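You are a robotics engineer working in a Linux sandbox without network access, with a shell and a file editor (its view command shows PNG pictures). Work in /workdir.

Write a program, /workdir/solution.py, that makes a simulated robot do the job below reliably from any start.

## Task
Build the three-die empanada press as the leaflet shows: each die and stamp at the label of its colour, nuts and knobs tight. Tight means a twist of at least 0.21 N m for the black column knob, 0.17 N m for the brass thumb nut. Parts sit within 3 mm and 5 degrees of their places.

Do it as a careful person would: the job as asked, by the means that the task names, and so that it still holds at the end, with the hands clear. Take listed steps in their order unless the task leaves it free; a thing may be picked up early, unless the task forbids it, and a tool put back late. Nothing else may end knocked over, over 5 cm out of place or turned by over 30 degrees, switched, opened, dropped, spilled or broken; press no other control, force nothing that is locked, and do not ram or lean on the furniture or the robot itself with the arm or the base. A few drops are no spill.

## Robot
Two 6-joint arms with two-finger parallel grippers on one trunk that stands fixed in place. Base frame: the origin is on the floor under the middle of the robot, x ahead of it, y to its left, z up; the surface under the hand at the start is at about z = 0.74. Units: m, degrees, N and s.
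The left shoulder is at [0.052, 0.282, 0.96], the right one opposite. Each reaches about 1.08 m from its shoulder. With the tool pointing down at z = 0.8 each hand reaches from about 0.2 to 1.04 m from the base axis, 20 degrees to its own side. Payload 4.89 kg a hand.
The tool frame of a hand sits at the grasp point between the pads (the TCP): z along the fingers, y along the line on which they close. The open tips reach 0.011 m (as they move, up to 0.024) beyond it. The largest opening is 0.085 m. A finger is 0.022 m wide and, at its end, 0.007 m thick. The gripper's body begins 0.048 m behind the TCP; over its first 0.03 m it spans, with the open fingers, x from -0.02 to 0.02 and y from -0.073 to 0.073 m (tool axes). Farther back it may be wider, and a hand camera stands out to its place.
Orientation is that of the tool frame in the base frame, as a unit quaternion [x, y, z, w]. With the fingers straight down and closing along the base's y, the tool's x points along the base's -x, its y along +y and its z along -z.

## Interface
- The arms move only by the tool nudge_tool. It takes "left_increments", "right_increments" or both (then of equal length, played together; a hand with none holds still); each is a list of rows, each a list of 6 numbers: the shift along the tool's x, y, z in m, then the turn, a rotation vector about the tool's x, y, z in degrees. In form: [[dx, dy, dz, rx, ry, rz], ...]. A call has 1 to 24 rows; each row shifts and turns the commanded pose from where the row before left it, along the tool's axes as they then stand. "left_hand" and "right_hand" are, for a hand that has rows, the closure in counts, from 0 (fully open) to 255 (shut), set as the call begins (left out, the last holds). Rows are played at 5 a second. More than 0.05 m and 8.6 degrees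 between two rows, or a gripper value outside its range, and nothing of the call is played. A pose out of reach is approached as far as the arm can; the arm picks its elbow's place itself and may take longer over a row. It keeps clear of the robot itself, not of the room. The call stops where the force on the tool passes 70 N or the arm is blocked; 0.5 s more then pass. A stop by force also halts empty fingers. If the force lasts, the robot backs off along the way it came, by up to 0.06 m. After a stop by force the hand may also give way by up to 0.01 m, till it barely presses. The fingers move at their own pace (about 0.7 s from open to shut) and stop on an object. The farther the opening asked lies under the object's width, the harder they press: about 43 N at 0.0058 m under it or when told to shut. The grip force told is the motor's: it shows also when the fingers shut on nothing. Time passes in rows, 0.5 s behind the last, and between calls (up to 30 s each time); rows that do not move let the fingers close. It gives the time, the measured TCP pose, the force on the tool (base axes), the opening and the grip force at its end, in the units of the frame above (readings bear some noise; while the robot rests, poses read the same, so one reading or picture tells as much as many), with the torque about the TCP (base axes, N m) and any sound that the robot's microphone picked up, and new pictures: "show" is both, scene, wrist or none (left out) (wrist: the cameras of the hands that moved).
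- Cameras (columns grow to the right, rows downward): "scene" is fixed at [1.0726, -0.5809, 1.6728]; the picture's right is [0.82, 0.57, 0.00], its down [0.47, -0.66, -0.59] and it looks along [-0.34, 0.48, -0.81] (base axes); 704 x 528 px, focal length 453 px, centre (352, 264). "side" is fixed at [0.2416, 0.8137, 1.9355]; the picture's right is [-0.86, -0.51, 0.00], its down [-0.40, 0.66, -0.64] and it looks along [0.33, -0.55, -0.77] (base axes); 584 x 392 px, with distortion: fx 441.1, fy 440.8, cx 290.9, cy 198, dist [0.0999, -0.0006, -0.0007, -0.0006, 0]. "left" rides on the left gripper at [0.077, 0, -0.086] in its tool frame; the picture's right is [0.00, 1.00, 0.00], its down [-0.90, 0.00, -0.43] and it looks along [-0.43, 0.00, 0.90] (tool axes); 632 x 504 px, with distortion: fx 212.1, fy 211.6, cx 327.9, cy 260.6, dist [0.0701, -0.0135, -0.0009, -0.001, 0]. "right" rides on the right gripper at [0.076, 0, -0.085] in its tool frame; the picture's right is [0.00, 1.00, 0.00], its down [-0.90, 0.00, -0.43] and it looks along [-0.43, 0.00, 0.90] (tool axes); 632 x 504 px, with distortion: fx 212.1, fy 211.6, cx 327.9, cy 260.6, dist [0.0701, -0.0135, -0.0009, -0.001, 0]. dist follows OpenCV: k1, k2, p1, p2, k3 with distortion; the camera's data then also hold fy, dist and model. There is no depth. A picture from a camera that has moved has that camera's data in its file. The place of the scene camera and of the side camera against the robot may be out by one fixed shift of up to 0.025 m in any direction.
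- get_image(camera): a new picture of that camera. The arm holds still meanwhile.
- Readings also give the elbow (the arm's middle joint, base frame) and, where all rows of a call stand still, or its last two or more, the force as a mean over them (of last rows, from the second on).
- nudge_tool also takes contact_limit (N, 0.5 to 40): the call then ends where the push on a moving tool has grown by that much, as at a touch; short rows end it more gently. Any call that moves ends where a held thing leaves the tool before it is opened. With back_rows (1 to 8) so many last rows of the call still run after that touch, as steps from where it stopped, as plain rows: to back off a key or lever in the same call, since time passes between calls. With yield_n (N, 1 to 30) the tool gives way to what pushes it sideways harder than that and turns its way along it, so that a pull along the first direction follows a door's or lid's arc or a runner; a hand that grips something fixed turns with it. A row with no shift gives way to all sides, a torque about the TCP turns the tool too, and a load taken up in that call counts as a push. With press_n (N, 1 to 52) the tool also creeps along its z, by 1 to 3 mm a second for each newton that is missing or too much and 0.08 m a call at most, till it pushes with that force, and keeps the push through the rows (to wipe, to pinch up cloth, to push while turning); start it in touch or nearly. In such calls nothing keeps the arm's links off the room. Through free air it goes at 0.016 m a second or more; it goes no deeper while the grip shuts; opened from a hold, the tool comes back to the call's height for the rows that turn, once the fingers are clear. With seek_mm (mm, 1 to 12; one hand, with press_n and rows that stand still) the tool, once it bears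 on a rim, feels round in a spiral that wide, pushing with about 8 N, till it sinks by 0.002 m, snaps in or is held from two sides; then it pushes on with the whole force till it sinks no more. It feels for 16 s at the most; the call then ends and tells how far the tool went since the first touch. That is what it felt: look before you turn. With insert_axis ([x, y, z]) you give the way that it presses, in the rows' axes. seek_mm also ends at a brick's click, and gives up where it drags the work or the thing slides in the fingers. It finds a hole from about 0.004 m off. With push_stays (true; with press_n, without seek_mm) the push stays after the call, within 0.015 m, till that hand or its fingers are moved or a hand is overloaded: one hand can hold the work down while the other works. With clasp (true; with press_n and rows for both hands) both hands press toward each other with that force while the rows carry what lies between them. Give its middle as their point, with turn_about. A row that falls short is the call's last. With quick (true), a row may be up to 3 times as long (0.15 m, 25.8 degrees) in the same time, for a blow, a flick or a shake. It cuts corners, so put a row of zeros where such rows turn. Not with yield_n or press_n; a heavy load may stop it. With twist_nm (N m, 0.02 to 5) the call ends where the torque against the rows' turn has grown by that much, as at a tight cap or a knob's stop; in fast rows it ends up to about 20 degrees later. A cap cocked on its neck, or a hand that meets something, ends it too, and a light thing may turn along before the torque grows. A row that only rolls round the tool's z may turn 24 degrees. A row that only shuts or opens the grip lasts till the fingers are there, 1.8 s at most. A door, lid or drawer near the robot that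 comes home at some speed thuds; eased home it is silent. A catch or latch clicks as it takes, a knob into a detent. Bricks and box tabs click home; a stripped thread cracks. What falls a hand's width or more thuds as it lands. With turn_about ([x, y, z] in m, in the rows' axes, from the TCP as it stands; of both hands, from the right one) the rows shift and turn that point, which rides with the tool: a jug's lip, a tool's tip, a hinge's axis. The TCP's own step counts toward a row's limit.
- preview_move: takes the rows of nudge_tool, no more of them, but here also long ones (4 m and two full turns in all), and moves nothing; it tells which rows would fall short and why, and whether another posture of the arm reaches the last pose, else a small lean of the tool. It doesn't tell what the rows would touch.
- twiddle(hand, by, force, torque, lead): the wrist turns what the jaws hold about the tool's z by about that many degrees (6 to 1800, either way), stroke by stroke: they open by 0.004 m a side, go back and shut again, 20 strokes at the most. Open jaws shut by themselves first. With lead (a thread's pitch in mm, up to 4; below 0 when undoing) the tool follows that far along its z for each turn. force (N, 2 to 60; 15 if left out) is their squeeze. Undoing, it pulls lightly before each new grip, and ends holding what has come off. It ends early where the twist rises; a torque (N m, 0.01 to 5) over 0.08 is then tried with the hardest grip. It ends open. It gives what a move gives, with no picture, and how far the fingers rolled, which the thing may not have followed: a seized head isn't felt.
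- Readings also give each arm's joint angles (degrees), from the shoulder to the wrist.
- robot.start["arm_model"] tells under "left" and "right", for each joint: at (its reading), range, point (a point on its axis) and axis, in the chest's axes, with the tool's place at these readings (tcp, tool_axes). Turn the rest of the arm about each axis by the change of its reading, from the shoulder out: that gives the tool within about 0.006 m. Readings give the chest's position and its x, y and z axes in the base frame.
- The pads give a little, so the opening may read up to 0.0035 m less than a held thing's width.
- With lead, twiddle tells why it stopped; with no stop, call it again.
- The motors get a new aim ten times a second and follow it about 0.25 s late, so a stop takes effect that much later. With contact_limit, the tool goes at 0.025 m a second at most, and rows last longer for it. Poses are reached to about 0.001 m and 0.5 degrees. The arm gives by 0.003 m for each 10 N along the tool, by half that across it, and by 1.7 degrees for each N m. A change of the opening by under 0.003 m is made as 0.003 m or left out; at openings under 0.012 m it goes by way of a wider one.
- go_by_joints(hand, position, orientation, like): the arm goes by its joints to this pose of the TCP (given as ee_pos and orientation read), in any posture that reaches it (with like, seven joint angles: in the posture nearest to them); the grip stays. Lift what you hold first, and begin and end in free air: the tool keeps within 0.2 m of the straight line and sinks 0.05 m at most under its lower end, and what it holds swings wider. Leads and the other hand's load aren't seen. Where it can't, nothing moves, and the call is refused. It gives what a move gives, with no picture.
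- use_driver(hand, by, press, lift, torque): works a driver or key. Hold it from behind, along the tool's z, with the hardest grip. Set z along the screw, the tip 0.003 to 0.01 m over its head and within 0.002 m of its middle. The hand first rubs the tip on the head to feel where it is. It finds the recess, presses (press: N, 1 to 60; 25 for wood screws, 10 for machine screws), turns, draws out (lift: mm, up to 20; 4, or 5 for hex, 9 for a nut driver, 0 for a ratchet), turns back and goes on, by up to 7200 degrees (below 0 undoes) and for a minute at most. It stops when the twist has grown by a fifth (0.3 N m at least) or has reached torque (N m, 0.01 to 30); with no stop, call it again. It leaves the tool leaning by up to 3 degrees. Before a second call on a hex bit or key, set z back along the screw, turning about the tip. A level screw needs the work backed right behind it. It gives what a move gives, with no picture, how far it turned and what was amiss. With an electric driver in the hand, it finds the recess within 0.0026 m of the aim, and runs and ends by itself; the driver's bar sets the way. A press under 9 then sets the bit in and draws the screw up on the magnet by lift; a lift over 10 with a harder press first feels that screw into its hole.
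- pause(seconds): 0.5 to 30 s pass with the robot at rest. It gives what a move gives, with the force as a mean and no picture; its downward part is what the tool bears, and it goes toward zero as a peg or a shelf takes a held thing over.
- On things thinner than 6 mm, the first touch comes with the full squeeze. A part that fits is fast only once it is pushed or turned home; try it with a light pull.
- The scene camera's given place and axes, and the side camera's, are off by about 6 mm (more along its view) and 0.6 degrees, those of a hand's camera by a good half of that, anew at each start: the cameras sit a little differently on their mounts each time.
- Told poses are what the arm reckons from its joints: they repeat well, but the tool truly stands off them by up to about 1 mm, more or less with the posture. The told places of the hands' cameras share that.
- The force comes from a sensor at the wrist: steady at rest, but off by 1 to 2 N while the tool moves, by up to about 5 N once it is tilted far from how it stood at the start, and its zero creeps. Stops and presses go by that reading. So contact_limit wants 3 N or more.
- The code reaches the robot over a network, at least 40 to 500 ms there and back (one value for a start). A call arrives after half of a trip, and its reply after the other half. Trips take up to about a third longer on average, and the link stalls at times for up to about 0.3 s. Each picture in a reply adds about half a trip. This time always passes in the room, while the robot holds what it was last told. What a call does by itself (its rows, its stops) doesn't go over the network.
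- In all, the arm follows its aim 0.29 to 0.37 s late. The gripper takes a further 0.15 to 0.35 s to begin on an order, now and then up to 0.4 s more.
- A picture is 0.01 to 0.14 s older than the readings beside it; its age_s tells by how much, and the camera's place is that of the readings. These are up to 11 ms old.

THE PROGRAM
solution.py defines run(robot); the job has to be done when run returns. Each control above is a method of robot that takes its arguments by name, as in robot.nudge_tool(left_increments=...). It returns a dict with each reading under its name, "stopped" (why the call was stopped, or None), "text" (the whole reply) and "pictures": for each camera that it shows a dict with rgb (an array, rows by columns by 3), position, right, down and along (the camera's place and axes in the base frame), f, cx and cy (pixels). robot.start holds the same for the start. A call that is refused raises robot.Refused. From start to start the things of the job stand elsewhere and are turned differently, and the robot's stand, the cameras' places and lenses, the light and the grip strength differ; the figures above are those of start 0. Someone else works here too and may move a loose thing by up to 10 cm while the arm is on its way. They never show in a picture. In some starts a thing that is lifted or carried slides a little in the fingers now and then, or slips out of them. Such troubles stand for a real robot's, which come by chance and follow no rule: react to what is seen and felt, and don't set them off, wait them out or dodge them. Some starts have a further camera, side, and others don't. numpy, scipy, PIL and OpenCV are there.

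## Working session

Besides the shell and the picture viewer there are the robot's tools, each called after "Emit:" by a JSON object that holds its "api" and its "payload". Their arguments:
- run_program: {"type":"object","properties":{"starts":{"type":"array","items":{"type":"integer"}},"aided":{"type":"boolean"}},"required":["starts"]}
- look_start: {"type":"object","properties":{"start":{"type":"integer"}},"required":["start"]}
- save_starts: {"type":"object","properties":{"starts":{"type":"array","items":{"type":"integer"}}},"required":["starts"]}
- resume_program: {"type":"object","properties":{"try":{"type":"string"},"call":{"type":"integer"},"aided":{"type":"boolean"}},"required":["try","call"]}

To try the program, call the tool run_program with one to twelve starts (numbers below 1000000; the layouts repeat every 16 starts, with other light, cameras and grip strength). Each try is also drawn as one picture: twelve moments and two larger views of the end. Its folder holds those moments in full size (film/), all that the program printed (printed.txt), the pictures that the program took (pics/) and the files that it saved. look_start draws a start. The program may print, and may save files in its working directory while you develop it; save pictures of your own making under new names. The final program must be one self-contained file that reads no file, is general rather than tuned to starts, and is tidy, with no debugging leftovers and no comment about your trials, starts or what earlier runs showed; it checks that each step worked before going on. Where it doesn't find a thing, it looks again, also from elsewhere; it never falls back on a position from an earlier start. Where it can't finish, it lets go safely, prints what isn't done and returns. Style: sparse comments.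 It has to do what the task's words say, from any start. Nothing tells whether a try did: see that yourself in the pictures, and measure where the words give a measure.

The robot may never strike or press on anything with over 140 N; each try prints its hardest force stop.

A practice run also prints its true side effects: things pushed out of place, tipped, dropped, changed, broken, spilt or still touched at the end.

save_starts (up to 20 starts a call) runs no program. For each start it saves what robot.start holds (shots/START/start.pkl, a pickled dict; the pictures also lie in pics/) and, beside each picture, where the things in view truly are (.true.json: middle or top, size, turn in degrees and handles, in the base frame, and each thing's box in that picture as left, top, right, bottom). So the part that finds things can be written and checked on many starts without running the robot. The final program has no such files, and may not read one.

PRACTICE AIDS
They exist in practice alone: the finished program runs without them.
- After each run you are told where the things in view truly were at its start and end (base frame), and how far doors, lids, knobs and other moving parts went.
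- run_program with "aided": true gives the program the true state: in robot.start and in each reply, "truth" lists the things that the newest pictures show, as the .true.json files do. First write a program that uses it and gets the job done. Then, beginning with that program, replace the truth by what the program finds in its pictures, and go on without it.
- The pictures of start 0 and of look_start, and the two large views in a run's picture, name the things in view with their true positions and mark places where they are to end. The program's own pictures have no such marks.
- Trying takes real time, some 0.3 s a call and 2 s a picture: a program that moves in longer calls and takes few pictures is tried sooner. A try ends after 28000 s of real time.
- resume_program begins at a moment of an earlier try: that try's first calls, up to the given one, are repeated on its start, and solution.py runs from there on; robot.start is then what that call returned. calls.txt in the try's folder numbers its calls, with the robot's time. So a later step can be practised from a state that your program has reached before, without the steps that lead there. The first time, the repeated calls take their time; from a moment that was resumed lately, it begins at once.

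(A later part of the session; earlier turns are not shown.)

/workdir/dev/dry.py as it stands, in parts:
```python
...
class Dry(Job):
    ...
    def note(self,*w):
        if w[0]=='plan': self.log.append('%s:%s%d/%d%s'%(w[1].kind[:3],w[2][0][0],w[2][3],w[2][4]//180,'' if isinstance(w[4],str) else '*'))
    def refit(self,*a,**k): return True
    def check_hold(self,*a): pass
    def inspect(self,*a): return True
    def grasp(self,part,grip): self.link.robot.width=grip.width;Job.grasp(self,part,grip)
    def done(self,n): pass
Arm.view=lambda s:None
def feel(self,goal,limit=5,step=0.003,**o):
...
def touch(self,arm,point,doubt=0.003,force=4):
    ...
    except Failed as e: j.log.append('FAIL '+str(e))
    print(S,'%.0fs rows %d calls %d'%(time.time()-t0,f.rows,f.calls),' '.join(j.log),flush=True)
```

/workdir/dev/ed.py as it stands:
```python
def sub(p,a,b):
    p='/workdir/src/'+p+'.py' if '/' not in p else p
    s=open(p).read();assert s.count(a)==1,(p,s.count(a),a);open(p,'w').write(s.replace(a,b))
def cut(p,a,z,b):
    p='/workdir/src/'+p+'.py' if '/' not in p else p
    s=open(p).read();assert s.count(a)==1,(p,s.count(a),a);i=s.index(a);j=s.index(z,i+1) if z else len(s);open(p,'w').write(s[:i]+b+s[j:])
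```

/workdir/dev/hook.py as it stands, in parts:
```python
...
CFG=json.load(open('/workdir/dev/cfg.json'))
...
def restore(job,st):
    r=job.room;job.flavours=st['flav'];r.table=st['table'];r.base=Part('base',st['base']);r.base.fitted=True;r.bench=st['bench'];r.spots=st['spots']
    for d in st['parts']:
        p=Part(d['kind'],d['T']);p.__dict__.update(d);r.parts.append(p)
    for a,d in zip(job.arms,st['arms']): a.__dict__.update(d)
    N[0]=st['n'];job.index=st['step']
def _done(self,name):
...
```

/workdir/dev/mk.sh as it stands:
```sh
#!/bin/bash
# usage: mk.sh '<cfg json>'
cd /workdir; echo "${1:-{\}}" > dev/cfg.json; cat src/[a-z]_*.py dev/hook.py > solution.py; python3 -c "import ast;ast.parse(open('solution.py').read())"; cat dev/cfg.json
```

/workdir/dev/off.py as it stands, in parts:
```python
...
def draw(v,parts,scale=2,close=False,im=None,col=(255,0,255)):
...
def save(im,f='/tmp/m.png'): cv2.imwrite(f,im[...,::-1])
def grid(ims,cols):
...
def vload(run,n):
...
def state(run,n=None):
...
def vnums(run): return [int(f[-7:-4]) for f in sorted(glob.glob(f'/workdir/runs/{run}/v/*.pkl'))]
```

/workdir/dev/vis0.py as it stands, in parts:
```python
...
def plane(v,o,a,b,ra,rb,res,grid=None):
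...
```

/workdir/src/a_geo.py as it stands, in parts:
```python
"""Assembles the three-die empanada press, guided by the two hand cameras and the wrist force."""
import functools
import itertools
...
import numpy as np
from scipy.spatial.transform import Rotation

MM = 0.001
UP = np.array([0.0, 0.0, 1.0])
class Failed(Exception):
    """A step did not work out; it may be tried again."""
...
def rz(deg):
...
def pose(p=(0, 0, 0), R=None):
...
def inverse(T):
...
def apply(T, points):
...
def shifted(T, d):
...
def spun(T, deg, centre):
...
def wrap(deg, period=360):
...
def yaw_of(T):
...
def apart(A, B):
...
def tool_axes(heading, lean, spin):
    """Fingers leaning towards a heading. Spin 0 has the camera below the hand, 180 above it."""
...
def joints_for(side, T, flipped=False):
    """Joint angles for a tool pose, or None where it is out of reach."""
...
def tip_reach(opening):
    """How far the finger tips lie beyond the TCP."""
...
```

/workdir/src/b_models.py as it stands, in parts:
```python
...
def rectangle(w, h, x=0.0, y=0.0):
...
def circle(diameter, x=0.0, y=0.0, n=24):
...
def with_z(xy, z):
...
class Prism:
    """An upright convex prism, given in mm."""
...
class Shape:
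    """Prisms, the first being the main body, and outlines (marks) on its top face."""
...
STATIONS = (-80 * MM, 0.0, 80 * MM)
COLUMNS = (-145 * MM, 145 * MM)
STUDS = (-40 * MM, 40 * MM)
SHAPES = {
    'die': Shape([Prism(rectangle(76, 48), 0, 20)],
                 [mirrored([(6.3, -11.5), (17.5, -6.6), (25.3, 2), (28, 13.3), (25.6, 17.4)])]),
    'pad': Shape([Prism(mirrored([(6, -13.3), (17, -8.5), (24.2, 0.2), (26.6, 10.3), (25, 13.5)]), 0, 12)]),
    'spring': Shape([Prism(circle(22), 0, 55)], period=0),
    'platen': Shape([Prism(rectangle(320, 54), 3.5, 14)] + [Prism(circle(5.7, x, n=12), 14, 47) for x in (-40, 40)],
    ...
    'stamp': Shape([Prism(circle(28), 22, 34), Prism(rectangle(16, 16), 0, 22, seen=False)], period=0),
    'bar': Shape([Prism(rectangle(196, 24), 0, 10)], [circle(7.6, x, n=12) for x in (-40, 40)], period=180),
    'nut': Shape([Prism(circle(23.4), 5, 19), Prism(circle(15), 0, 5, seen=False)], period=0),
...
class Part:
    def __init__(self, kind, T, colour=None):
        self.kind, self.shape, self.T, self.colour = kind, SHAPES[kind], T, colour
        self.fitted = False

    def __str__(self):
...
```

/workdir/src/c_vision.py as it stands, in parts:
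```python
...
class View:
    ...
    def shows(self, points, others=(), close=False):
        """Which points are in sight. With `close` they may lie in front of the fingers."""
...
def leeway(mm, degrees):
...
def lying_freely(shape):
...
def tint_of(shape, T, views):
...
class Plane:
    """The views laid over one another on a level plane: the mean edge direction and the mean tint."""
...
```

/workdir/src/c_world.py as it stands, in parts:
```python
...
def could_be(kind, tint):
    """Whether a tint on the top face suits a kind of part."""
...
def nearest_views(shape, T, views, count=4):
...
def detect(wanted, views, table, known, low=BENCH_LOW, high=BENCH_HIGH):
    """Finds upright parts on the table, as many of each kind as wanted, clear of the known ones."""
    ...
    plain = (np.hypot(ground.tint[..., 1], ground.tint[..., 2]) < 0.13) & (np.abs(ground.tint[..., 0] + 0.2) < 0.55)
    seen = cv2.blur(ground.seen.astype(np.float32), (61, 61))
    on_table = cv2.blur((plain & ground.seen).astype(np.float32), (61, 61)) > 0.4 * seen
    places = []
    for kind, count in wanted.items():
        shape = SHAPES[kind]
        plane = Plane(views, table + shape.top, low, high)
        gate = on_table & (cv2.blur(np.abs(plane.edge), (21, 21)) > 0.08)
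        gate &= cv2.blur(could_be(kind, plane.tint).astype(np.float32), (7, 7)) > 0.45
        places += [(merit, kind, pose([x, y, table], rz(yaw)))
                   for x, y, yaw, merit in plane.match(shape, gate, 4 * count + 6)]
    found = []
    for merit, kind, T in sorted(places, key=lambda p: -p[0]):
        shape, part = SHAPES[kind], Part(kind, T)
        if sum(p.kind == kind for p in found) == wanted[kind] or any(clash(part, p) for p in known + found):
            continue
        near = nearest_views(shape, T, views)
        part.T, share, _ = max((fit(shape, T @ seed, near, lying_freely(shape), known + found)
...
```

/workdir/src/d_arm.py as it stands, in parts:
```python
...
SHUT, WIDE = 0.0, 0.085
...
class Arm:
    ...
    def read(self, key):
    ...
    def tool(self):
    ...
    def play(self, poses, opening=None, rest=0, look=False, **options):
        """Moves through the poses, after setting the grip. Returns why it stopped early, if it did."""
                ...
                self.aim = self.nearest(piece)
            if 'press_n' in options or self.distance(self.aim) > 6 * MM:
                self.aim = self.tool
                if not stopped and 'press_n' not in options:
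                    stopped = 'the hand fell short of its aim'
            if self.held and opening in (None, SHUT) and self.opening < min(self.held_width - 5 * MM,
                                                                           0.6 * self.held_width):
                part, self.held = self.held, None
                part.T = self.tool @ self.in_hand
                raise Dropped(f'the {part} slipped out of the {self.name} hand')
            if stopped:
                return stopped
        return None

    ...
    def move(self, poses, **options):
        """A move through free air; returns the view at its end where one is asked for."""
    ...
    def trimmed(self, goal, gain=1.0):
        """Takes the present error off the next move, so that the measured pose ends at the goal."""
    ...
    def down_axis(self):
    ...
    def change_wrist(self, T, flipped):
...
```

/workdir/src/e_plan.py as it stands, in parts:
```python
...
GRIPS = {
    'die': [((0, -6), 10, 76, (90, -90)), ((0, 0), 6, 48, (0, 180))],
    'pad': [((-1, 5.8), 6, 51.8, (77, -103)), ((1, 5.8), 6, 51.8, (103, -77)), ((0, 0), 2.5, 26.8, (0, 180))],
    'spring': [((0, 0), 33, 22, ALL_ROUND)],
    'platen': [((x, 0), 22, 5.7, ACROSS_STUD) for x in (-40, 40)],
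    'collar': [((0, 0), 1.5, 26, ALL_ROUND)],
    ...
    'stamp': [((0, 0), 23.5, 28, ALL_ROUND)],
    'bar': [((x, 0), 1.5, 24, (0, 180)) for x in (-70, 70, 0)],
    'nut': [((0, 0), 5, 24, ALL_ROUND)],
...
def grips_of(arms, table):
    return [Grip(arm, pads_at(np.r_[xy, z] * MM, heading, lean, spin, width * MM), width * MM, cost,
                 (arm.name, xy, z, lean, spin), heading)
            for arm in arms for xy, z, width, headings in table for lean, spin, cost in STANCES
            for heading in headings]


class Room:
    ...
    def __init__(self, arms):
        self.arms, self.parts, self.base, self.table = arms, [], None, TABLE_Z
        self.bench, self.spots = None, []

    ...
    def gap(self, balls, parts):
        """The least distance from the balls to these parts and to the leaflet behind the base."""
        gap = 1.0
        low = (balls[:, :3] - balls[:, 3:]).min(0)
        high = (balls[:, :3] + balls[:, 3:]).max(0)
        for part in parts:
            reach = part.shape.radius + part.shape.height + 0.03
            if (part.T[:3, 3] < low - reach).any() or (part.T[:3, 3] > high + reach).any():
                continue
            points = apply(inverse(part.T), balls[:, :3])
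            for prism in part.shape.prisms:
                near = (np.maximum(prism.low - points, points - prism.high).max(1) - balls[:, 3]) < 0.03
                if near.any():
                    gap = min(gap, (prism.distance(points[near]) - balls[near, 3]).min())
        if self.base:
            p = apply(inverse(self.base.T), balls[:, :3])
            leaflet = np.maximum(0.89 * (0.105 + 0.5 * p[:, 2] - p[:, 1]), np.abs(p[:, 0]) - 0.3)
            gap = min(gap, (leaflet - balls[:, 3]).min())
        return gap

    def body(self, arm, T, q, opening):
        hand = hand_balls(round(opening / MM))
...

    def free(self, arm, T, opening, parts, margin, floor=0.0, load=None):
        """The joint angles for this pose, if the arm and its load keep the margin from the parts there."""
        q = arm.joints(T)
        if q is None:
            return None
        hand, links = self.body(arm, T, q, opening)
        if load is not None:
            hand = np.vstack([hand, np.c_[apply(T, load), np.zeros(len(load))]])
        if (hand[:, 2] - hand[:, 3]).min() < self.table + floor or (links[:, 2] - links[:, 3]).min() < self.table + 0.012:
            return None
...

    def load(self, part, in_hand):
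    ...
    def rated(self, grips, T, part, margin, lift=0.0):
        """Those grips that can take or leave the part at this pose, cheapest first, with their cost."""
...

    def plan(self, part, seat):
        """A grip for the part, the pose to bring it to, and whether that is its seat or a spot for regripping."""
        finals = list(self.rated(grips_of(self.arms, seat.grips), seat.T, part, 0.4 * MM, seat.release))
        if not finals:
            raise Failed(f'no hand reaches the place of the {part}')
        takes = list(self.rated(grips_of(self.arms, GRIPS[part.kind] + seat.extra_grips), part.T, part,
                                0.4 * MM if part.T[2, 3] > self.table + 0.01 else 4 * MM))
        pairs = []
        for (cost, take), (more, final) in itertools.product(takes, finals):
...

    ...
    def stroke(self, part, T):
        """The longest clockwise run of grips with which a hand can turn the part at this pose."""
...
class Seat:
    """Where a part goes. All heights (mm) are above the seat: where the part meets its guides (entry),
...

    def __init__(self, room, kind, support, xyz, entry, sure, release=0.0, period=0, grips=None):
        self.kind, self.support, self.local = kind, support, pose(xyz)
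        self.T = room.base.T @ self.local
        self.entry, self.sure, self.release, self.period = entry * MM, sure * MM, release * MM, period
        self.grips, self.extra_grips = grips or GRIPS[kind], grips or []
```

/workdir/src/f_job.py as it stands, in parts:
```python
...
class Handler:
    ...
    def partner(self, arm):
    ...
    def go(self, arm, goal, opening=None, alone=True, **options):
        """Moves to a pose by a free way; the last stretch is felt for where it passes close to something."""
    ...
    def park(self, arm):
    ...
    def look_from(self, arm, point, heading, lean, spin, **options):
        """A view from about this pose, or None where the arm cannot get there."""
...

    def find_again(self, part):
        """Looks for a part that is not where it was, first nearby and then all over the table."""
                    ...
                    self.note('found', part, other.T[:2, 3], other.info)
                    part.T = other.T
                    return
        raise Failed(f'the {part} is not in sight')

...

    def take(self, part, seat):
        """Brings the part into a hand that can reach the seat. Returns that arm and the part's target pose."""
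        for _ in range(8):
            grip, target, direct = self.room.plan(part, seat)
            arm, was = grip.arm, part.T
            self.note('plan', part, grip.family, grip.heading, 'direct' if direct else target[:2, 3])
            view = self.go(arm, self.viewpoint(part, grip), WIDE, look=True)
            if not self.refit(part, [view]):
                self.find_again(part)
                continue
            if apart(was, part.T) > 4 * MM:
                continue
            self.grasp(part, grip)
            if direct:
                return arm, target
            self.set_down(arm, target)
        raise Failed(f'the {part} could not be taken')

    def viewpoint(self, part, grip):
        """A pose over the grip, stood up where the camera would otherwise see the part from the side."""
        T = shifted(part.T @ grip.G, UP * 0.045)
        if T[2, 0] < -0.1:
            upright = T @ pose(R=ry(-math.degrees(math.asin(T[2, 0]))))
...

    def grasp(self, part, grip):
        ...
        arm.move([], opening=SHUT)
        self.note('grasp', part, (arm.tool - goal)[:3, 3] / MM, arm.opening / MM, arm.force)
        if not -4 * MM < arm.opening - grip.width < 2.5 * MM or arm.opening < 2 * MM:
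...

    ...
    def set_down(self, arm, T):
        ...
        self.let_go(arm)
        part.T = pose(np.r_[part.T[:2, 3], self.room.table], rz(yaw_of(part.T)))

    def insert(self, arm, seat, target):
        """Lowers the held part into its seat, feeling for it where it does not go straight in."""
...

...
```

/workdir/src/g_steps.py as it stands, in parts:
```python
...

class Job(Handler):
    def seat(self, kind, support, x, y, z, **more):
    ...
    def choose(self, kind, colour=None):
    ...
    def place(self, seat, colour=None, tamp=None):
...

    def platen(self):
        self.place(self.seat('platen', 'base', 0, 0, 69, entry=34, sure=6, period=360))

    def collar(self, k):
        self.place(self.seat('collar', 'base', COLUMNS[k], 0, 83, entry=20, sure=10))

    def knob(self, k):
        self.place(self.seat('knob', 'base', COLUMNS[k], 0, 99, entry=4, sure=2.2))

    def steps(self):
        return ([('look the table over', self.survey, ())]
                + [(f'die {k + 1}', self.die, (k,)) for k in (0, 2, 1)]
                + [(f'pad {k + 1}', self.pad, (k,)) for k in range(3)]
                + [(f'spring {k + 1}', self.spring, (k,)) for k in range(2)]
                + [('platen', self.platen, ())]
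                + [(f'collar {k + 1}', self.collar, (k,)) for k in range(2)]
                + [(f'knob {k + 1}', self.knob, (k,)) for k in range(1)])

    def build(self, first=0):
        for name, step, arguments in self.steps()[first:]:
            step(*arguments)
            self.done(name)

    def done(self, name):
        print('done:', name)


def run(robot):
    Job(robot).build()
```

```bash
cd /workdir/dev; cat > /tmp/r.py <<'E'
exec(open('off.py').read())
run='015_start2';st=state(run)
ns=[n for n in vnums(run) if n<=24]
vs=[vload(run,n) for n in ns]
for v in vs: v.mount[:]=st['arms'][v.d['arm']=='right']['mount']
base=Part('base',st['base']);base.fitted=True
_f=fit
def fit(shape,T,*a,**k):
    r=_f(shape,T,*a,**k)
    print(T[:2,3].round(3),yaw_of(T),r[0][:2,3].round(3),r[1:],len(a[0]),tint_of(shape,r[0],a[0]))
    return r
f=detect({'platen':1},vs,st['table'],[base])
print([(str(p),p.T[:2,3].round(2).tolist(),np.round(p.info[:2],2).tolist()) for p in f])
p=[p for p in st['parts'] if p['kind']=='platen'][0];print(p['T'][:2,3],p['info'])
P=Part('platen',p['T'])
save(grid([draw(v,[P],1) for v in nearest_views(P.shape,P.T,vs)],2))
E
python3 /tmp/r.py
```

```text
[0.696 0.159] -86.6957338746407 [0.697 0.158] (0.335248065624003, 945) 4 [0.00364087 0.03929734 0.03816794]
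[0.696 0.159] 93.3042661253593 [0.696 0.158] (0.2778721113409423, 928) 4 [0.00498879 0.04038899 0.03795731]
[0.678 0.159] -95.17028476224873 [0.679 0.158] (0.33993006419205507, 867) 4 [0.08016732 0.04421514 0.04364568]
[0.678 0.159] 84.82971523775127 [0.679 0.158] (0.3123651175630014, 847) 4 [0.08470759 0.04523013 0.04360892]
[0.686 0.08 ] 88.98278431988443 [0.686 0.078] (0.42949422395045406, 877) 4 [0.02171088 0.05610257 0.05484208]
[0.686 0.08 ] -91.01721568011558 [0.686 0.078] (0.4228976562186807, 888) 4 [0.02227754 0.05593002 0.05526935]
[0.686 0.177] 90.04210318083544 [0.687 0.175] (0.40041776521123557, 913) 4 [0.09710584 0.06693228 0.06498294]
[0.686 0.177] -89.95789681916457 [0.686 0.175] (0.4071631662675668, 933) 4 [0.09830769 0.06668167 0.06472157]
[0.689 0.238] -90.93300931844469 [0.688 0.238] (0.47670730462495126, 855) 3 [0.03434357 0.08306596 0.07471255]
[0.689 0.238] 89.06699068155531 [0.688 0.238] (0.4729964166120248, 849) 3 [0.03513796 0.08315925 0.07485195]
[0.686 0.148] -90.93300931844469 [0.686 0.148] (0.44229326423251153, 896) 4 [0.11687403 0.06791887 0.06634308]
[0.686 0.148] 89.06699068155531 [0.686 0.149] (0.42219494741257213, 876) 4 [0.11066206 0.06809265 0.06576838]
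[0.686 0.094] -90.93300931844469 [0.686 0.095] (0.3297807450483815, 743) 3 [0.06697606 0.06271645 0.0652518 ]
[0.686 0.094] 89.06699068155531 [0.686 0.095] (0.31036631276012316, 753) 3 [0.06770796 0.06344976 0.06519923]
[0.686 0.22 ] 90.04210318083544 [0.687 0.221] (0.3808493463038402, 805) 3 [0.03950949 0.08307952 0.07451291]
[0.686 0.22 ] -89.95789681916457 [0.687 0.22 ] (0.3776170418007562, 836) 3 [0.04001471 0.0829696  0.07478733]
[0.689 0.303] 88.98278431988443 [0.689 0.302] (0.3267569918045189, 945) 3 [0.02448375 0.07019937 0.06319532]
[0.689 0.303] -91.01721568011558 [0.689 0.302] (0.29785259900061856, 945) 3 [0.02381307 0.0702973  0.06165227]
[0.686 0.108] 88.98278431988443 [0.686 0.108] (0.318259330563504, 737) 3 [0.06749796 0.06457116 0.06558677]
[0.686 0.108] -91.01721568011558 [0.686 0.108] (0.32045662826399335, 733) 3 [0.06960966 0.06466282 0.06564247]
[]
[0.68697136 0.15769549] (np.float64(0.8074867398131127), 0.7916519854441246, array([0.21350044, 0.06689009, 0.06411948], dtype=float32))
```

View /tmp/m.png

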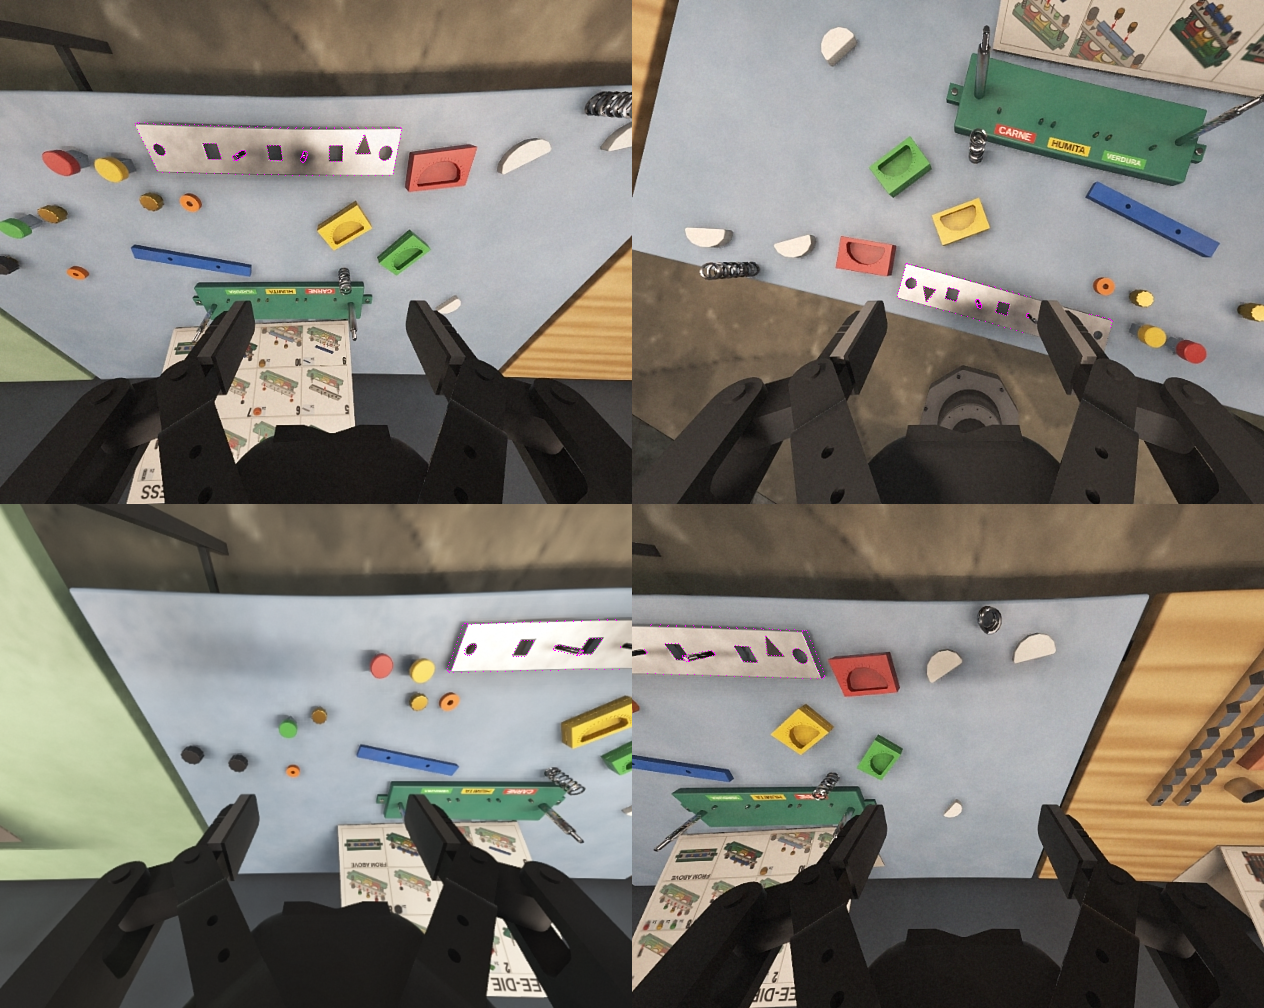

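```bash
cd /workdir; python3 - <<'E'
exec(open('dev/ed.py').read())
sub('c_world',"""        gate &= cv2.blur(could_be(kind, plane.tint).astype(np.float32), (7, 7)) > 0.45
""","""        window = int(0.7 * np.ptp(shape.prisms[0].polygon[:, 1]) / Plane.CELL) | 1
        gate &= cv2.blur(could_be(kind, plane.tint).astype(np.float32), (window, window)) > 0.45
""")
sub('b_models',"""    'bar': Shape(""","""    'shank': Shape([Prism(rectangle(16, 16), 0, 22), Prism(circle(28), 22, 34, seen=False)], period=90),
    'bar': Shape(""")
sub('b_models',"        self.fitted = False\n","        self.fitted = self.lost = self.squared = False\n")
sub('e_plan',"""                 (arm.name, xy, z, lean, spin), heading)""","""                 (arm.name, tuple(np.round(rz(-heading)[:2, :2] @ xy)), z, lean, spin), heading)""")
sub('e_plan',"    'bar': [((x, 0), 1.5, 24, (0, 180)) for x in (-70, 70, 0)],","    'bar': [((x, 0), 1.5, 24, (0, 180)) for x in (-60, 60, 0)],")
sub('e_plan',"self.bench, self.spots = None, []","self.bench, self.spots, self.blocker = None, [], None")
sub('e_plan',"""            gap = min(gap, (leaflet - balls[:, 3]).min())
""","""            gap = min(gap, (leaflet - balls[:, 3]).min())
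        if self.blocker is not None:
            gap = min(gap, (cdist(balls[:, :3], self.blocker[:, :3]) - balls[:, 3:] - self.blocker[:, 3]).min())
""")
sub('a_geo',"from scipy.spatial.transform","from scipy.spatial.distance import cdist\nfrom scipy.spatial.transform")
sub('e_plan',"""    def free(self, arm""","""    def block_with(self, arm):
        \"\"\"Makes this arm, as it stands, an obstacle for the other one.\"\"\"
        hand, links = self.body(arm, arm.aim, arm.read('joint angles'), arm.opening)
        balls = [hand[:3], hand[3::5] + [0, 0, 0, 3 * MM], links]
        if arm.held:
            balls.append(with_z(apply(arm.aim, self.load(arm.held, arm.in_hand)), 0))
        self.blocker = np.vstack(balls)

    def free(self, arm""")
sub('e_plan',"finals = list(self.rated(grips_of(self.arms, seat.grips), seat.T, part, 0.4 * MM, seat.release))","finals = self.finals(part, seat)")
sub('e_plan',"""    def plan(self, part, seat):""","""    def finals(self, part, seat):
        return list(self.rated(grips_of(seat.arms, seat.grips), seat.T, part, 0.4 * MM, seat.release))

    def plan(self, part, seat):""")
sub('e_plan',"self.grips, self.extra_grips = grips or GRIPS[kind], grips or []","self.grips, self.arms = grips or GRIPS[kind], room.arms")
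sub('e_plan',"GRIPS[part.kind] + seat.extra_grips","table")
sub('e_plan',"        takes = list(self.rated(","        table = GRIPS[part.kind] + [g for g in seat.grips if g not in GRIPS[part.kind]]\n        takes = list(self.rated(")

cut('f_job','    def take(self','    def viewpoint','''    def take(self, part, seat):
        """Brings the part into a hand that can reach the seat. Returns that arm and the part's target pose."""
        for _ in range(8):
            if part.lost:
                self.find_again(part)
            if part.kind == 'stamp' and not part.squared:
                self.read_shank(part)
                if part.lost:
                    continue
            grip, target, direct = self.room.plan(part, seat)
            arm = grip.arm
            self.note('plan', part, grip.family, grip.heading, 'direct' if direct else target[:2, 3])
            view = self.go(arm, self.viewpoint(part, grip), WIDE, look=True)
            if not self.still_there(part, [view]) or not self.neighbours_stayed(part, view):
                continue
            self.grasp(part, grip)
            if direct:
                return arm, target
            self.set_down(arm, target)
        raise Failed(f'the {part} could not be taken')

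''')
cut('f_job','    def refit(self','    def find_again','''    def still_there(self, part, views, reaches=(7, 4, 2.5, 1.5)):
        """Updates the pose of a loose part. Returns whether it lies about where it was."""
        T, share, count = fit(part.shape, part.T, views, lying_freely(part.shape), self.room.others(part), reaches)
        self.note('refit', part, (T - part.T)[:2, 3] / MM, wrap(yaw_of(T) - yaw_of(part.T)), share, count)
        part.lost = share < 0.5 or (share < 0.75 and not could_be(part.kind, tint_of(part.shape, T, views)))
        stayed = not part.lost and apart(T, part.T) < 5 * MM and abs(wrap(yaw_of(T) - yaw_of(part.T))) < 6
        part.squared &= stayed
        if not part.lost:
            part.T = T
        return stayed

    def neighbours_stayed(self, part, view):
        """Whether the loose parts around this one are still where the plan took them to be."""
        stayed = True
        for other in self.room.others(part):
            if other.fitted or other.lost or apart(other.T, part.T) > 0.17 + other.shape.radius / 2:
                continue
            points = apply(other.T, np.vstack([other.shape.face, other.shape.corners]))
            if view.shows(points, self.room.others(other)).mean() < 0.85:
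                continue
            share = fit(other.shape, other.T, [view], leeway((3, 3, 0), (0, 0, 2 * bool(other.shape.period))),
                        self.room.others(other))[1]
            if share < 0.36:
                self.note('neighbour', other, share)
                was = other.T
                with contextlib.suppress(Failed):
                    self.find_again(other)
                stayed = False
                other.lost = other.T is was
        return stayed

    def read_shank(self, part):
        """Finds how the square shank under a stamp's head is turned."""
        arm = self.arms[part.T[1, 3] < 0]
        views = [self.look_from(arm, part.T[:3, 3] + 0.075 * UP, heading * arm.side, 35, 0) for heading in (-35, 5)]
        views = [view for view in views if view]
        if not self.still_there(part, views) and part.lost:
            return
        spread = leeway((0.4, 0.4, 0), (0, 0, 8))
        fits = [fit(SHAPES['shank'], part.T @ pose(R=rz(a)), views, spread, self.room.others(part), (2.5, 1.5, 1.5))
                for a in range(0, 90, 9)]
        T, share, count = max(fits, key=lambda f: f[1])
        self.note('shank', part, wrap(yaw_of(T), 90), share, count, np.round([f[1] for f in fits], 2))
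        if share < 0.45:
            raise Failed(f'the shank of the {part} cannot be made out')
        part.T, part.squared = pose(part.T[:3, 3], T[:3, :3]), True

''')
sub('a_geo',"import functools","import contextlib\nimport functools")
sub('f_job',"""                    part.T = other.T
""","""                    part.T, part.lost, part.squared = other.T, False, False
""")
sub('f_job',"""        part.T = pose(np.r_[part.T[:2, 3], self.room.table], rz(yaw_of(part.T)))
""","""        part.T, part.squared = pose(np.r_[part.T[:2, 3], self.room.table], rz(yaw_of(part.T))), False
""")
sub('f_job',"arm.opening / MM, arm.force)","arm.opening / MM, arm.read('finger_force'))")
sub('d_arm',"                part.T = self.tool @ self.in_hand\n","                part.T, part.lost = self.tool @ self.in_hand, True\n")
cut('f_job','    def insert(self','    def inspect','''    def locate_platen(self, arm, views, doubt):
        """Measures where the platen, which has play on its columns, sits as this arm reckons it."""
        platen = next(p for p in self.room.parts if p.kind == 'platen')
        T = arm.frames.get('platen', arm.frames['base']) @ pose(UP * PLATEN_Z)
        others = self.room.others(platen)
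        if arm.held:
            others.append(Part(arm.held.kind, views[0].tool @ arm.in_hand))
        seen, share, count = fit(platen.shape, T, views, leeway((doubt, doubt, doubt / 3), (0, 0, doubt / 3)), others,
                                 (2.5, 1.5, 1.5))
        self.note('platen', arm.name, (seen - T)[:3, 3] / MM, wrap(yaw_of(seen) - yaw_of(T)), share, count)
        arm.frames['platen'] = (seen if share > 0.5 and count > 40 else T) @ pose(-UP * PLATEN_Z)

    def insert(self, arm, seat, planned):
        """Lowers the held part into its seat, feeling for it where it does not go straight in."""
        part = arm.held

        def target():
            return arm.frames[seat.support] @ inverse(self.room.base.T) @ planned

        def above(height):
            return shifted(target() @ inverse(arm.in_hand), UP * height)

        def gap():
            return (arm.tool @ arm.in_hand - target())[2, 3]

        view = self.go(arm, above(seat.entry + 9 * MM), look=not arm.flipped)
        if view:
            self.check_hold(arm, view)
            if seat.support == 'platen':
                self.locate_platen(arm, [view], 0.5)
        arm.move([arm.trimmed(above(seat.entry + 5 * MM))])
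        if apart(arm.tool, arm.aim) > 0.35 * MM:
            arm.move([arm.trimmed(above(seat.entry + 3 * MM), 0.7)])
        self.note('aim', (arm.tool - arm.aim)[:3, 3] / MM)
        arm.trimmed(None, 0.5)
        before, seeks = 1.0, 0
        while gap() > seat.release + seat.slack and seeks < 2:
            sinking, before = gap() < before - 1.5 * MM, gap()
            if sinking and not seat.entry - 1.5 * MM < before < seat.entry + MM:
                goal = shifted(arm.aim, -UP * (before - (seat.release or -1.5 * MM)))
                arm.feel(goal, 5, (4 if before > 0.025 else 2) * MM)
                self.note('down', gap() / MM, (arm.tool @ arm.in_hand - target())[:2, 3] / MM, arm.force)
            else:
                arm.play([], rest=2, press_n=8, seek_mm=4, insert_axis=arm.down_axis())
                self.note('seek', gap() / MM, (arm.tool @ arm.in_hand - target())[:2, 3] / MM, arm.force)
                seeks += 1
        if gap() > seat.sure:
            arm.move([above(seat.entry + 9 * MM)])
            raise Failed(f'the {part} did not go in')
        return target()

''')
sub('e_plan',"release=0.0, period=0, grips=None):","release=0.0, slack=1.8, period=0, grips=None):")
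sub('e_plan',"self.entry, self.sure, self.release, self.period = entry * MM, sure * MM, release * MM, period","self.entry, self.sure, self.release, self.slack = (h * MM for h in (entry, sure, release, slack))\n        self.period = period")
sub('b_models',"STUDS = (-40 * MM, 40 * MM)\n","STUDS = (-40 * MM, 40 * MM)\nPLATEN_Z = 68 * MM\n")
open('src/f_more.py','w').write('''
    # ------------------------------------------------------------ screwing

    def screw(self, part, seat, travel, pitch, needed):
        """Runs a knob or a nut down its thread, stroke by stroke, and tightens it beyond the needed twist."""
        grips = self.room.stroke(part, shifted(part.T, -UP * travel))
        arm, grip, span = grips[0].arm, grips[0], 8.0 * (len(grips) - 1)
        T = arm.frames[seat.support] @ inverse(self.room.base.T) @ part.T
        run_down, turned = 360 * travel / pitch, 0.0
        self.note('stroke', arm.name, span, grip.G[2, 2])

        def at(angle, turned):
            return shifted(spun(T @ grip.G, -angle, T[:3, 3]), -UP * travel * min(1.0, turned / run_down))

        def twist():
            return (arm.read('moment') + np.cross(arm.tool[:3, 3] - T[:3, 3], arm.read('wrist_force')))[2]

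        def angle_now():
            return span / 2 - wrap(yaw_of(arm.tool @ inverse(at(0, 0))) + span / 2)

        def go_back():
            arm.move([at(a, turned) for a in np.r_[np.arange(angle_now(), 0, -16)[1:], 0]], opening=grip.opening,
                     quick=True, rest=1)
            arm.trimmed(None)
            return twist()

        self.go(arm, shifted(at(0, 0), UP * 0.03), grip.opening)
        arm.feel(arm.trimmed(at(0, 0)), 6)
        zero, tight = twist(), False
        while not tight and turned < run_down + 1000:
            stopped = arm.play([at(a, turned + a) for a in np.arange(8, span + 1, 8)], opening=SHUT,
                               twist_nm=0.85 * needed)
            self.note('turn', turned, angle_now(), twist() - zero, arm.opening / MM, bool(stopped))
            if abs(arm.opening - grip.width) > 5 * MM:
                break
            turned += angle_now()
            zero = go_back()
            if stopped and turned > 0.6 * run_down:
                twists = []
                for angle in np.arange(2.5, min(span, 80), 2.5):
                    arm.play([at(angle, turned)], opening=None if twists else SHUT, rest=1)
                    twists.append(twist() - zero)
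                    if twists[-1] > 1.8 * needed or (len(twists) > 7 and max(twists) < 0.5 * needed):
                        break
                tight = twists[-1] > 1.8 * needed or np.sum(np.array(twists) > 1.25 * needed) >= 3
                self.note('creep', turned, np.round(twists, 2), arm.opening / MM, tight)
                if not tight:
                    turned += angle_now()
                    zero = go_back()
        view = arm.move([shifted(arm.aim, UP * 0.04)], opening=grip.opening, look=True)
        if not tight:
            raise Failed(f'the {part} did not come tight')
        part.T = shifted(part.T, -UP * travel)
        self.inspect(part, shifted(T, -UP * travel), view)

    # ------------------------------------------------------------ from hand to hand

    def level_grip(self, arm, seat):
        """A level grip on the faces of the bar, for a press too far away to reach from above."""
        options = []
        for swing in (0, 12, -12, 24, -24):
            G = pose([0, 8 * MM, 5 * MM], tool_axes(90 + swing, 90, -90 * arm.side))
            G = G @ pose(-UP * tip_reach(10 * MM))
            q = [joints_for(arm.side, shifted(seat.T @ G, UP * z), True) for z in (0.01, 0.06)]
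            if all(j is not None and j[3] > 20 for j in q):
                options.append((abs(swing) / 24 + abs(q[0][5] + 90) / 30, G))
        return min(options, key=lambda o: o[0], default=None)

    def hand_over(self, part, seat):
        """Has one hand pick the bar up by its end and give it to the other one, whose wrist is turned over."""
        room = self.room
        takers = [(arm, self.level_grip(arm, seat)) for arm in self.arms]
        takers = sorted((t for t in takers if t[1]), key=lambda t: t[1][0] + t[0].side * part.T[1, 3] / 0.1)
        if not takers:
            raise Failed(f'no hand reaches the place of the {part}')
        taker, (_, G) = takers[0]
        giver = self.partner(taker)
        meeting = Seat(room, part.kind, 'base', (0, 0, 0), 0, 0, period=180,
                       grips=[((-60 * giver.side, 0), 1.5, 24, (90 - 90 * giver.side,))])
        meeting.arms = [giver]
        meeting.T = pose([min(0.8, room.base.T[0, 3] - 0.17), 0, room.table + 0.125], room.base.T[:3, :3])
        _, T = self.take(part, meeting)
        for _ in range(2):
            self.check_hold(giver, self.go(giver, T @ inverse(giver.in_hand), look=True))
        giver.move([giver.trimmed(T @ inverse(giver.in_hand))])
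        between_arms = taker.frames['base'] @ inverse(giver.frames['base'])
        goal = between_arms @ meeting.T @ G
        taker.change_wrist(self.level_rest(taker), True)
        room.block_with(giver)
        self.go(taker, goal @ pose(-0.06 * UP), 0.035, alone=False)
        room.blocker = None
        if taker.feel(taker.trimmed(goal), 5, 5 * MM):
            raise Failed(f'the fingers met the {part} in passing it over')
        taker.move([], opening=SHUT)
        self.note('taken', taker.opening / MM, taker.force, giver.force)
        if not 6 * MM < taker.opening < 12.5 * MM:
            raise Failed(f'the fingers missed the {part}')
        giver.held = None
        taker.held, taker.held_width, taker.in_hand = part, taker.opening, inverse(G)
        view = giver.move([shifted(giver.aim, UP * 0.06)], opening=0.05, look=True)
        T = inverse(between_arms) @ taker.tool @ taker.in_hand
        seen, share, count = fit(part.shape, T, [view], leeway((3, 3, 1), (0, 0, 3)), reaches=(6, 3, 1.5, 1.5))
        self.note('passed', (seen - T)[:3, 3] / MM, wrap(yaw_of(seen) - yaw_of(T)), share, count)
        if share > 0.45:
            taker.in_hand = inverse(taker.tool) @ between_arms @ shifted(seen, UP * (T - seen)[2, 3])
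        room.block_with(taker)
        self.park(giver)
        room.blocker = None
        return taker

    def level_rest(self, arm):
        return pose([0.7, 0.42 * arm.side, 1.04], tool_axes(0, 90, -90 * arm.side))

    def right_wrist(self, arm):
        """Turns a wrist back that has been turned over."""
        if arm.flipped:
            self.go(arm, self.level_rest(arm), alone=False)
            arm.change_wrist(pose([0.62, 0.45 * arm.side, 1.05], tool_axes(0, 20, 0)), False)
''')
cut('g_steps','    def platen(self)','    def build','''    def platen(self):
        self.place(self.seat('platen', 'base', 0, 0, PLATEN_Z / MM, entry=35, sure=8, slack=5, period=360))

    def collar(self, k):
        self.place(self.seat('collar', 'base', COLUMNS[k], 0, 83.5, entry=19.5, sure=10))

    def fasten(self, seat, travel, pitch, needed):
        started = [p for p in self.room.parts if p.kind == seat.kind and p.fitted and apart(p.T, seat.T) < 5 * MM]
        self.screw(started[0] if started else self.place(seat), seat, travel * MM, pitch * MM, needed)

    def knob(self, k):
        self.fasten(self.seat('knob', 'base', COLUMNS[k], 0, 99.5, entry=4, sure=2.4), 7, 1.25, 0.21)

    def find_platen(self):
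        base = self.room.base.T
        for arm in sorted(self.arms, key=lambda a: a.parked):
            views = [self.look_from(arm, apply(base, [x * arm.side, -0.03, 0.165]), yaw_of(base) + 90, 45, 180)
                     for x in (-0.06, 0.02)]
            self.locate_platen(arm, [view for view in views if view], 1.5)

    def stamp(self, k):
        self.place(self.seat('stamp', 'platen', STATIONS[k], 0, 60, entry=22, sure=8, period=90), self.flavours[k])

    def bar(self):
        part = self.choose('bar')
        seat = self.seat('bar', 'platen', 0, 0, 94, entry=21, sure=8, period=180)
        if self.room.finals(part, seat) and not CFG.get('handover'):
            self.place(seat)
            return
        seat = self.seat('bar', 'platen', 0, 0, 94, entry=21, sure=17, release=13.5)
        arm = self.hand_over(part, seat)
        self.insert(arm, seat, seat.T)
        arm.held = None
        arm.move([arm.aim @ pose(-0.004 * k * UP) for k in range(1, 11)], opening=15 * MM)
        part.T, part.fitted = seat.T, True
        self.right_wrist(arm)
        self.touch(arm, apply(arm.frames['platen'] @ seat.local, [[0, 0, 10 * MM]]), 12 * MM)

    def nut(self, k):
        self.fasten(self.seat('nut', 'platen', STUDS[k], 0, 111, entry=4, sure=2.4), 7, 1.0, 0.17)

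    def steps(self):
        return ([('look the table over', self.survey, ())]
                + [(f'die {k + 1}', self.die, (k,)) for k in (0, 2, 1)]
                + [(f'pad {k + 1}', self.pad, (k,)) for k in range(3)]
                + [(f'spring {k + 1}', self.spring, (k,)) for k in range(2)]
                + [('platen', self.platen, ())]
                + [(f'collar {k + 1}', self.collar, (k,)) for k in range(2)]
                + [(f'knob {k + 1}', self.knob, (k,)) for k in range(2)]
                + [('look at the platen', self.find_platen, ())]
                + [(f'stamp {k + 1}', self.stamp, (k,)) for k in range(3)]
                + [('bar', self.bar, ())]
                + [(f'nut {k + 1}', self.nut, (k,)) for k in range(2)])

''')
E
cat >> dev/dry.py <<'E'
E
python3 - <<'E'
exec(open('/workdir/dev/ed.py').read())
p='/workdir/dev/dry.py'
sub(p,"    def refit(self,*a,**k): return True\n","""    def still_there(self,*a,**k): return True
    def neighbours_stayed(self,*a): return True
    def locate_platen(self,arm,*a): arm.frames['platen']=arm.frames['base']
    def read_shank(self,part):
        arm=self.arms[part.T[1,3]<0]
        for h in(-35,5):
            if not self.look_from(arm,part.T[:3,3]+0.075*UP,h*arm.side,35,0): self.log.append('NOLOOK')
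        part.squared=True
    def screw(self,part,seat,travel,*a):
        g=self.room.stroke(part,shifted(part.T,-UP*travel));self.log.append('[%s%d/%d]'%(g[0].arm.name[0],np.degrees(np.arccos(-g[0].G[2,2])),8*len(g)-8))
        self.go(g[0].arm,shifted(part.T@g[0].G,UP*0.03),g[0].opening);part.T=shifted(part.T,-UP*travel)
    def hand_over(self,part,seat):
        self.log.append('HAND');return Job.hand_over(self,part,seat)
""")
sub(p,"Arm.view=lambda s:None","Arm.view=lambda s:True\nCFG={}\nfit=lambda sh,T,*a,**k:(T,1,1)")
sub(p,"    def grasp(self,part,grip): self.link.robot.width=grip.width;Job.grasp(self,part,grip)","    def grasp(self,part,grip): self.link.robot.width=grip.width;Job.grasp(self,part,grip);self.link.robot.width=0.01")
sub(p,"w[1].kind[:3],w[2][0][0],w[2][3],w[2][4]//180","w[1].kind[:2],w[2][0][0],w[2][3],w[2][4]//180")
sub(p,"' '.join(j.log)","' '.join(j.log[next((i for i,l in enumerate(j.log) if l[:2]=='kn'),0):] if len(sys.argv)>3 else j.log)")
E
cd dev; (python3 dry.py 0 2 4 6 8 10 12 14 > /tmp/a.txt 2>&1 & python3 dry.py 1 3 5 7 9 11 13 15 > /tmp/b.txt 2>&1; wait); cat /tmp/a.txt /tmp/b.txt | cut -c1-260
```

```text
Traceback (most recent call last):
  File "/workdir/dev/dry.py", line 1, in <module>
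    exec(open('fake.py').read())
    ~~~~^^^^^^^^^^^^^^^^^^^^^^^^
  File "<string>", line 3, in <module>
  File "/workdir/src/f_more.py", line 4
    def screw(self, part, seat, travel, pitch, needed):
IndentationError: unexpected indent
Traceback (most recent call last):
  File "/workdir/dev/dry.py", line 1, in <module>
    exec(open('fake.py').read())
    ~~~~^^^^^^^^^^^^^^^^^^^^^^^^
  File "<string>", line 3, in <module>
  File "/workdir/src/f_more.py", line 4
    def screw(self, part, seat, travel, pitch, needed):
IndentationError: unexpected indent
```

```bash
cd /workdir; python3 - <<'E'
exec(open('dev/ed.py').read())
sub('f_more',"""
    # ------------------------------------------------------------ screwing

""","""

class Fitter(Handler):
    \"\"\"Also turns knobs and nuts, and passes the bar from hand to hand.\"\"\"

""")
sub('g_steps','class Job(Handler)','class Job(Fitter)')
E
cd dev; (python3 dry.py 0 2 4 6 8 10 12 14 > /tmp/a.txt 2>&1 & python3 dry.py 1 3 5 7 9 11 13 15 > /tmp/b.txt 2>&1; wait); cat /tmp/a.txt /tmp/b.txt | cut -c1-260
```

```text
Traceback (most recent call last):
  File "/workdir/dev/dry.py", line 55, in <module>
    try: j.build()
         ~~~~~~~^^
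  File "/workdir/src/g_steps.py", line 96, in build
    step(*arguments)
    ~~~~^^^^^^^^^^^^
  File "/workdir/src/g_steps.py", line 61, in stamp
    self.place(self.seat('stamp', 'platen', STATIONS[k], 0, 60, entry=22, sure=8, period=90), self.flavours[k])
    ~~~~~~~~~~^^^^^^^^^^^^^^^^^^^^^^^^^^^^^^^^^^^^^^^^^^^^^^^^^^^^^^^^^^^^^^^^^^^^^^^^^^^^^^^^^^^^^^^^^^^^^^^^^
  File "/workdir/src/g_steps.py", line 16, in place
    arm, planned = self.take(part, seat)
                   ~~~~~~~~~^^^^^^^^^^^^
  File "/workdir/src/f_job.py", line 217, in take
    self.read_shank(part)
    ~~~~~~~~~~~~~~~^^^^^^
  File "/workdir/dev/dry.py", line 25, in read_shank
    arm=self.arms[part.T[1,3]<0]
        ~~~~~~~~~^^^^^^^^^^^^^^^
TypeError: list indices must be integers or slices, not numpy.bool
Traceback (most recent call last):
  File "/workdir/dev/dry.py", line 55, in <module>
    try: j.build()
         ~~~~~~~^^
  File "/workdir/src/g_steps.py", line 96, in build
    step(*arguments)
    ~~~~^^^^^^^^^^^^
  File "/workdir/src/g_steps.py", line 61, in stamp
    self.place(self.seat('stamp', 'platen', STATIONS[k], 0, 60, entry=22, sure=8, period=90), self.flavours[k])
    ~~~~~~~~~~^^^^^^^^^^^^^^^^^^^^^^^^^^^^^^^^^^^^^^^^^^^^^^^^^^^^^^^^^^^^^^^^^^^^^^^^^^^^^^^^^^^^^^^^^^^^^^^^^
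  File "/workdir/src/g_steps.py", line 16, in place
    arm, planned = self.take(part, seat)
                   ~~~~~~~~~^^^^^^^^^^^^
  File "/workdir/src/f_job.py", line 217, in take
    self.read_shank(part)
    ~~~~~~~~~~~~~~~^^^^^^
  File "/workdir/dev/dry.py", line 25, in read_shank
    arm=self.arms[part.T[1,3]<0]
        ~~~~~~~~~^^^^^^^^^^^^^^^
TypeError: list indices must be integers or slices, not numpy.bool
```

```bash
cd /workdir; sed -i 's/self.arms\[part.T\[1, 3\] < 0\]/self.arms[int(part.T[1, 3] < 0)]/' src/f_job.py; sed -i 's/self.arms\[part.T\[1,3\]<0\]/self.arms[int(part.T[1,3]<0)]/' dev/dry.py
cd dev; (python3 dry.py 0 2 4 6 8 10 12 14 > /tmp/a.txt 2>&1 & python3 dry.py 1 3 5 7 9 11 13 15 > /tmp/b.txt 2>&1; wait); cat /tmp/a.txt /tmp/b.txt | cut -c1-260
```

```text
0 19s rows 1834 calls 211 kn:r45/1 [l14/160] kn:r45/1 [r29/144] st:r45/1 st:l45/1 st:l45/1 ba:l45/1 nu:r45/1 [l29/136] nu:l45/1 [l47/120]
2 17s rows 2036 calls 239 kn:r22/1* kn:l45/1 [l29/136] kn:r45/1 [r47/96] st:l35/1 st:l35/1 st:r45/1 HAND ba:r35/1 nu:l45/1 [l29/120] nu:r45/1 [l47/112]
4 17s rows 2139 calls 237 kn:l45/1 [l47/144] kn:r45/1 [r47/112] st:l45/1 st:l35/1 st:l45/1 HAND ba:r35/1 nu:r45/1 [l47/120] nu:r45/1 [l47/104]
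6 17s rows 2084 calls 232 kn:l45/1 [l29/128] kn:r45/1 [r47/128] st:l35/1 st:r45/1 st:r35/1 HAND ba:r35/1 nu:r45/1 [l47/112] nu:r35/1 [r47/96]
8 21s rows 2052 calls 224 kn:l45/1 [l0/248] kn:r45/1 [r29/136] st:l45/1 st:l35/1 st:r45/1 ba:l45/1 nu:l45/1 [l29/152] nu:r45/1 [l47/136]
10 30s rows 1921 calls 221 kn:l45/1 [l29/152] kn:r45/1 [r14/152] st:l45/1 st:l35/1 st:r45/1 ba:r45/1 nu:r45/1 [r47/120] nu:r45/1 [r29/128]
12 21s rows 1881 calls 215 kn:r45/1 [l29/136] kn:r45/1 [r0/248] st:l45/1 st:r35/1 st:r35/1 ba:r35/1 nu:r45/1 [r47/136] nu:r45/1 [r29/144]
14 12s rows 1837 calls 211 kn:l45/1 [l47/112] kn:r45/1 [r47/72] st:l45/1 st:l45/1 st:r45/1 HAND ba:r35/1 nu:l45/1 [l47/88] nu:r52/1 [l47/56]
1 18s rows 2282 calls 256 kn:l45/1 [l29/120] kn:r45/1 [r47/120] st:l35/1 st:r45/1 st:r35/1 HAND ba:l35/1* ba:r35/1 nu:r45/1 [l47/112] nu:r45/1 [r47/96]
3 24s rows 1897 calls 214 kn:r45/1 [l29/152] kn:r45/1 [r14/152] st:l45/1 st:l45/1 st:r35/1 ba:r45/1 nu:l45/1 [l47/136] nu:r45/1 [r29/128]
5 20s rows 1811 calls 209 kn:r45/1 [l29/152] kn:r45/1 [r14/152] st:r45/1 st:r45/1 st:r35/1 ba:r45/1 nu:r45/1 [r47/120] nu:r45/1 [r29/128]
7 19s rows 1764 calls 203 kn:l45/1 [l29/152] kn:r45/1 [r14/152] st:l45/1 st:r45/1 st:r35/1 ba:r45/1 nu:r45/1 [l47/128] nu:r45/1 [r29/128]
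9 21s rows 2109 calls 234 kn:l45/1 [l14/160] kn:r45/1 [r29/144] st:l45/1 st:l45/1 st:l45/1 ba:l45/1 nu:r45/1 [l47/144] nu:r45/1 [r47/128]
11 16s rows 1947 calls 218 kn:l45/1 [l47/144] kn:r45/1 [r47/112] st:l45/1 st:l35/1 st:r45/1 HAND ba:l35/1 nu:r45/1 [l47/120] nu:r45/1 [l47/104]
13 21s rows 1894 calls 219 kn:r45/1 [l29/136] kn:r45/1 [r0/248] st:l45/1 st:r35/1 st:r35/1 ba:r35/1 nu:r35/1 [r47/136] nu:r45/1 [r29/144]
15 21s rows 1775 calls 205 kn:r45/1 [l29/136] kn:r45/1 [r0/248] st:r45/1 st:r35/1 st:r35/1 ba:r35/1 nu:l45/1 [r47/136] nu:r45/1 [r29/144]
```

```bash
cd /workdir/dev; sed -i "s/N\[0\]=st\['n'\];job.index=st\['step'\]/N[0]=st['n'];job.index=st['step']-CFG.get('back',0)/" hook.py; ./mk.sh '{"back":1,"resume":[["015_start13",169],["015_start14",151]]}'
```

```text
{"back":1,"resume":[["015_start13",169],["015_start14",151]]}
```

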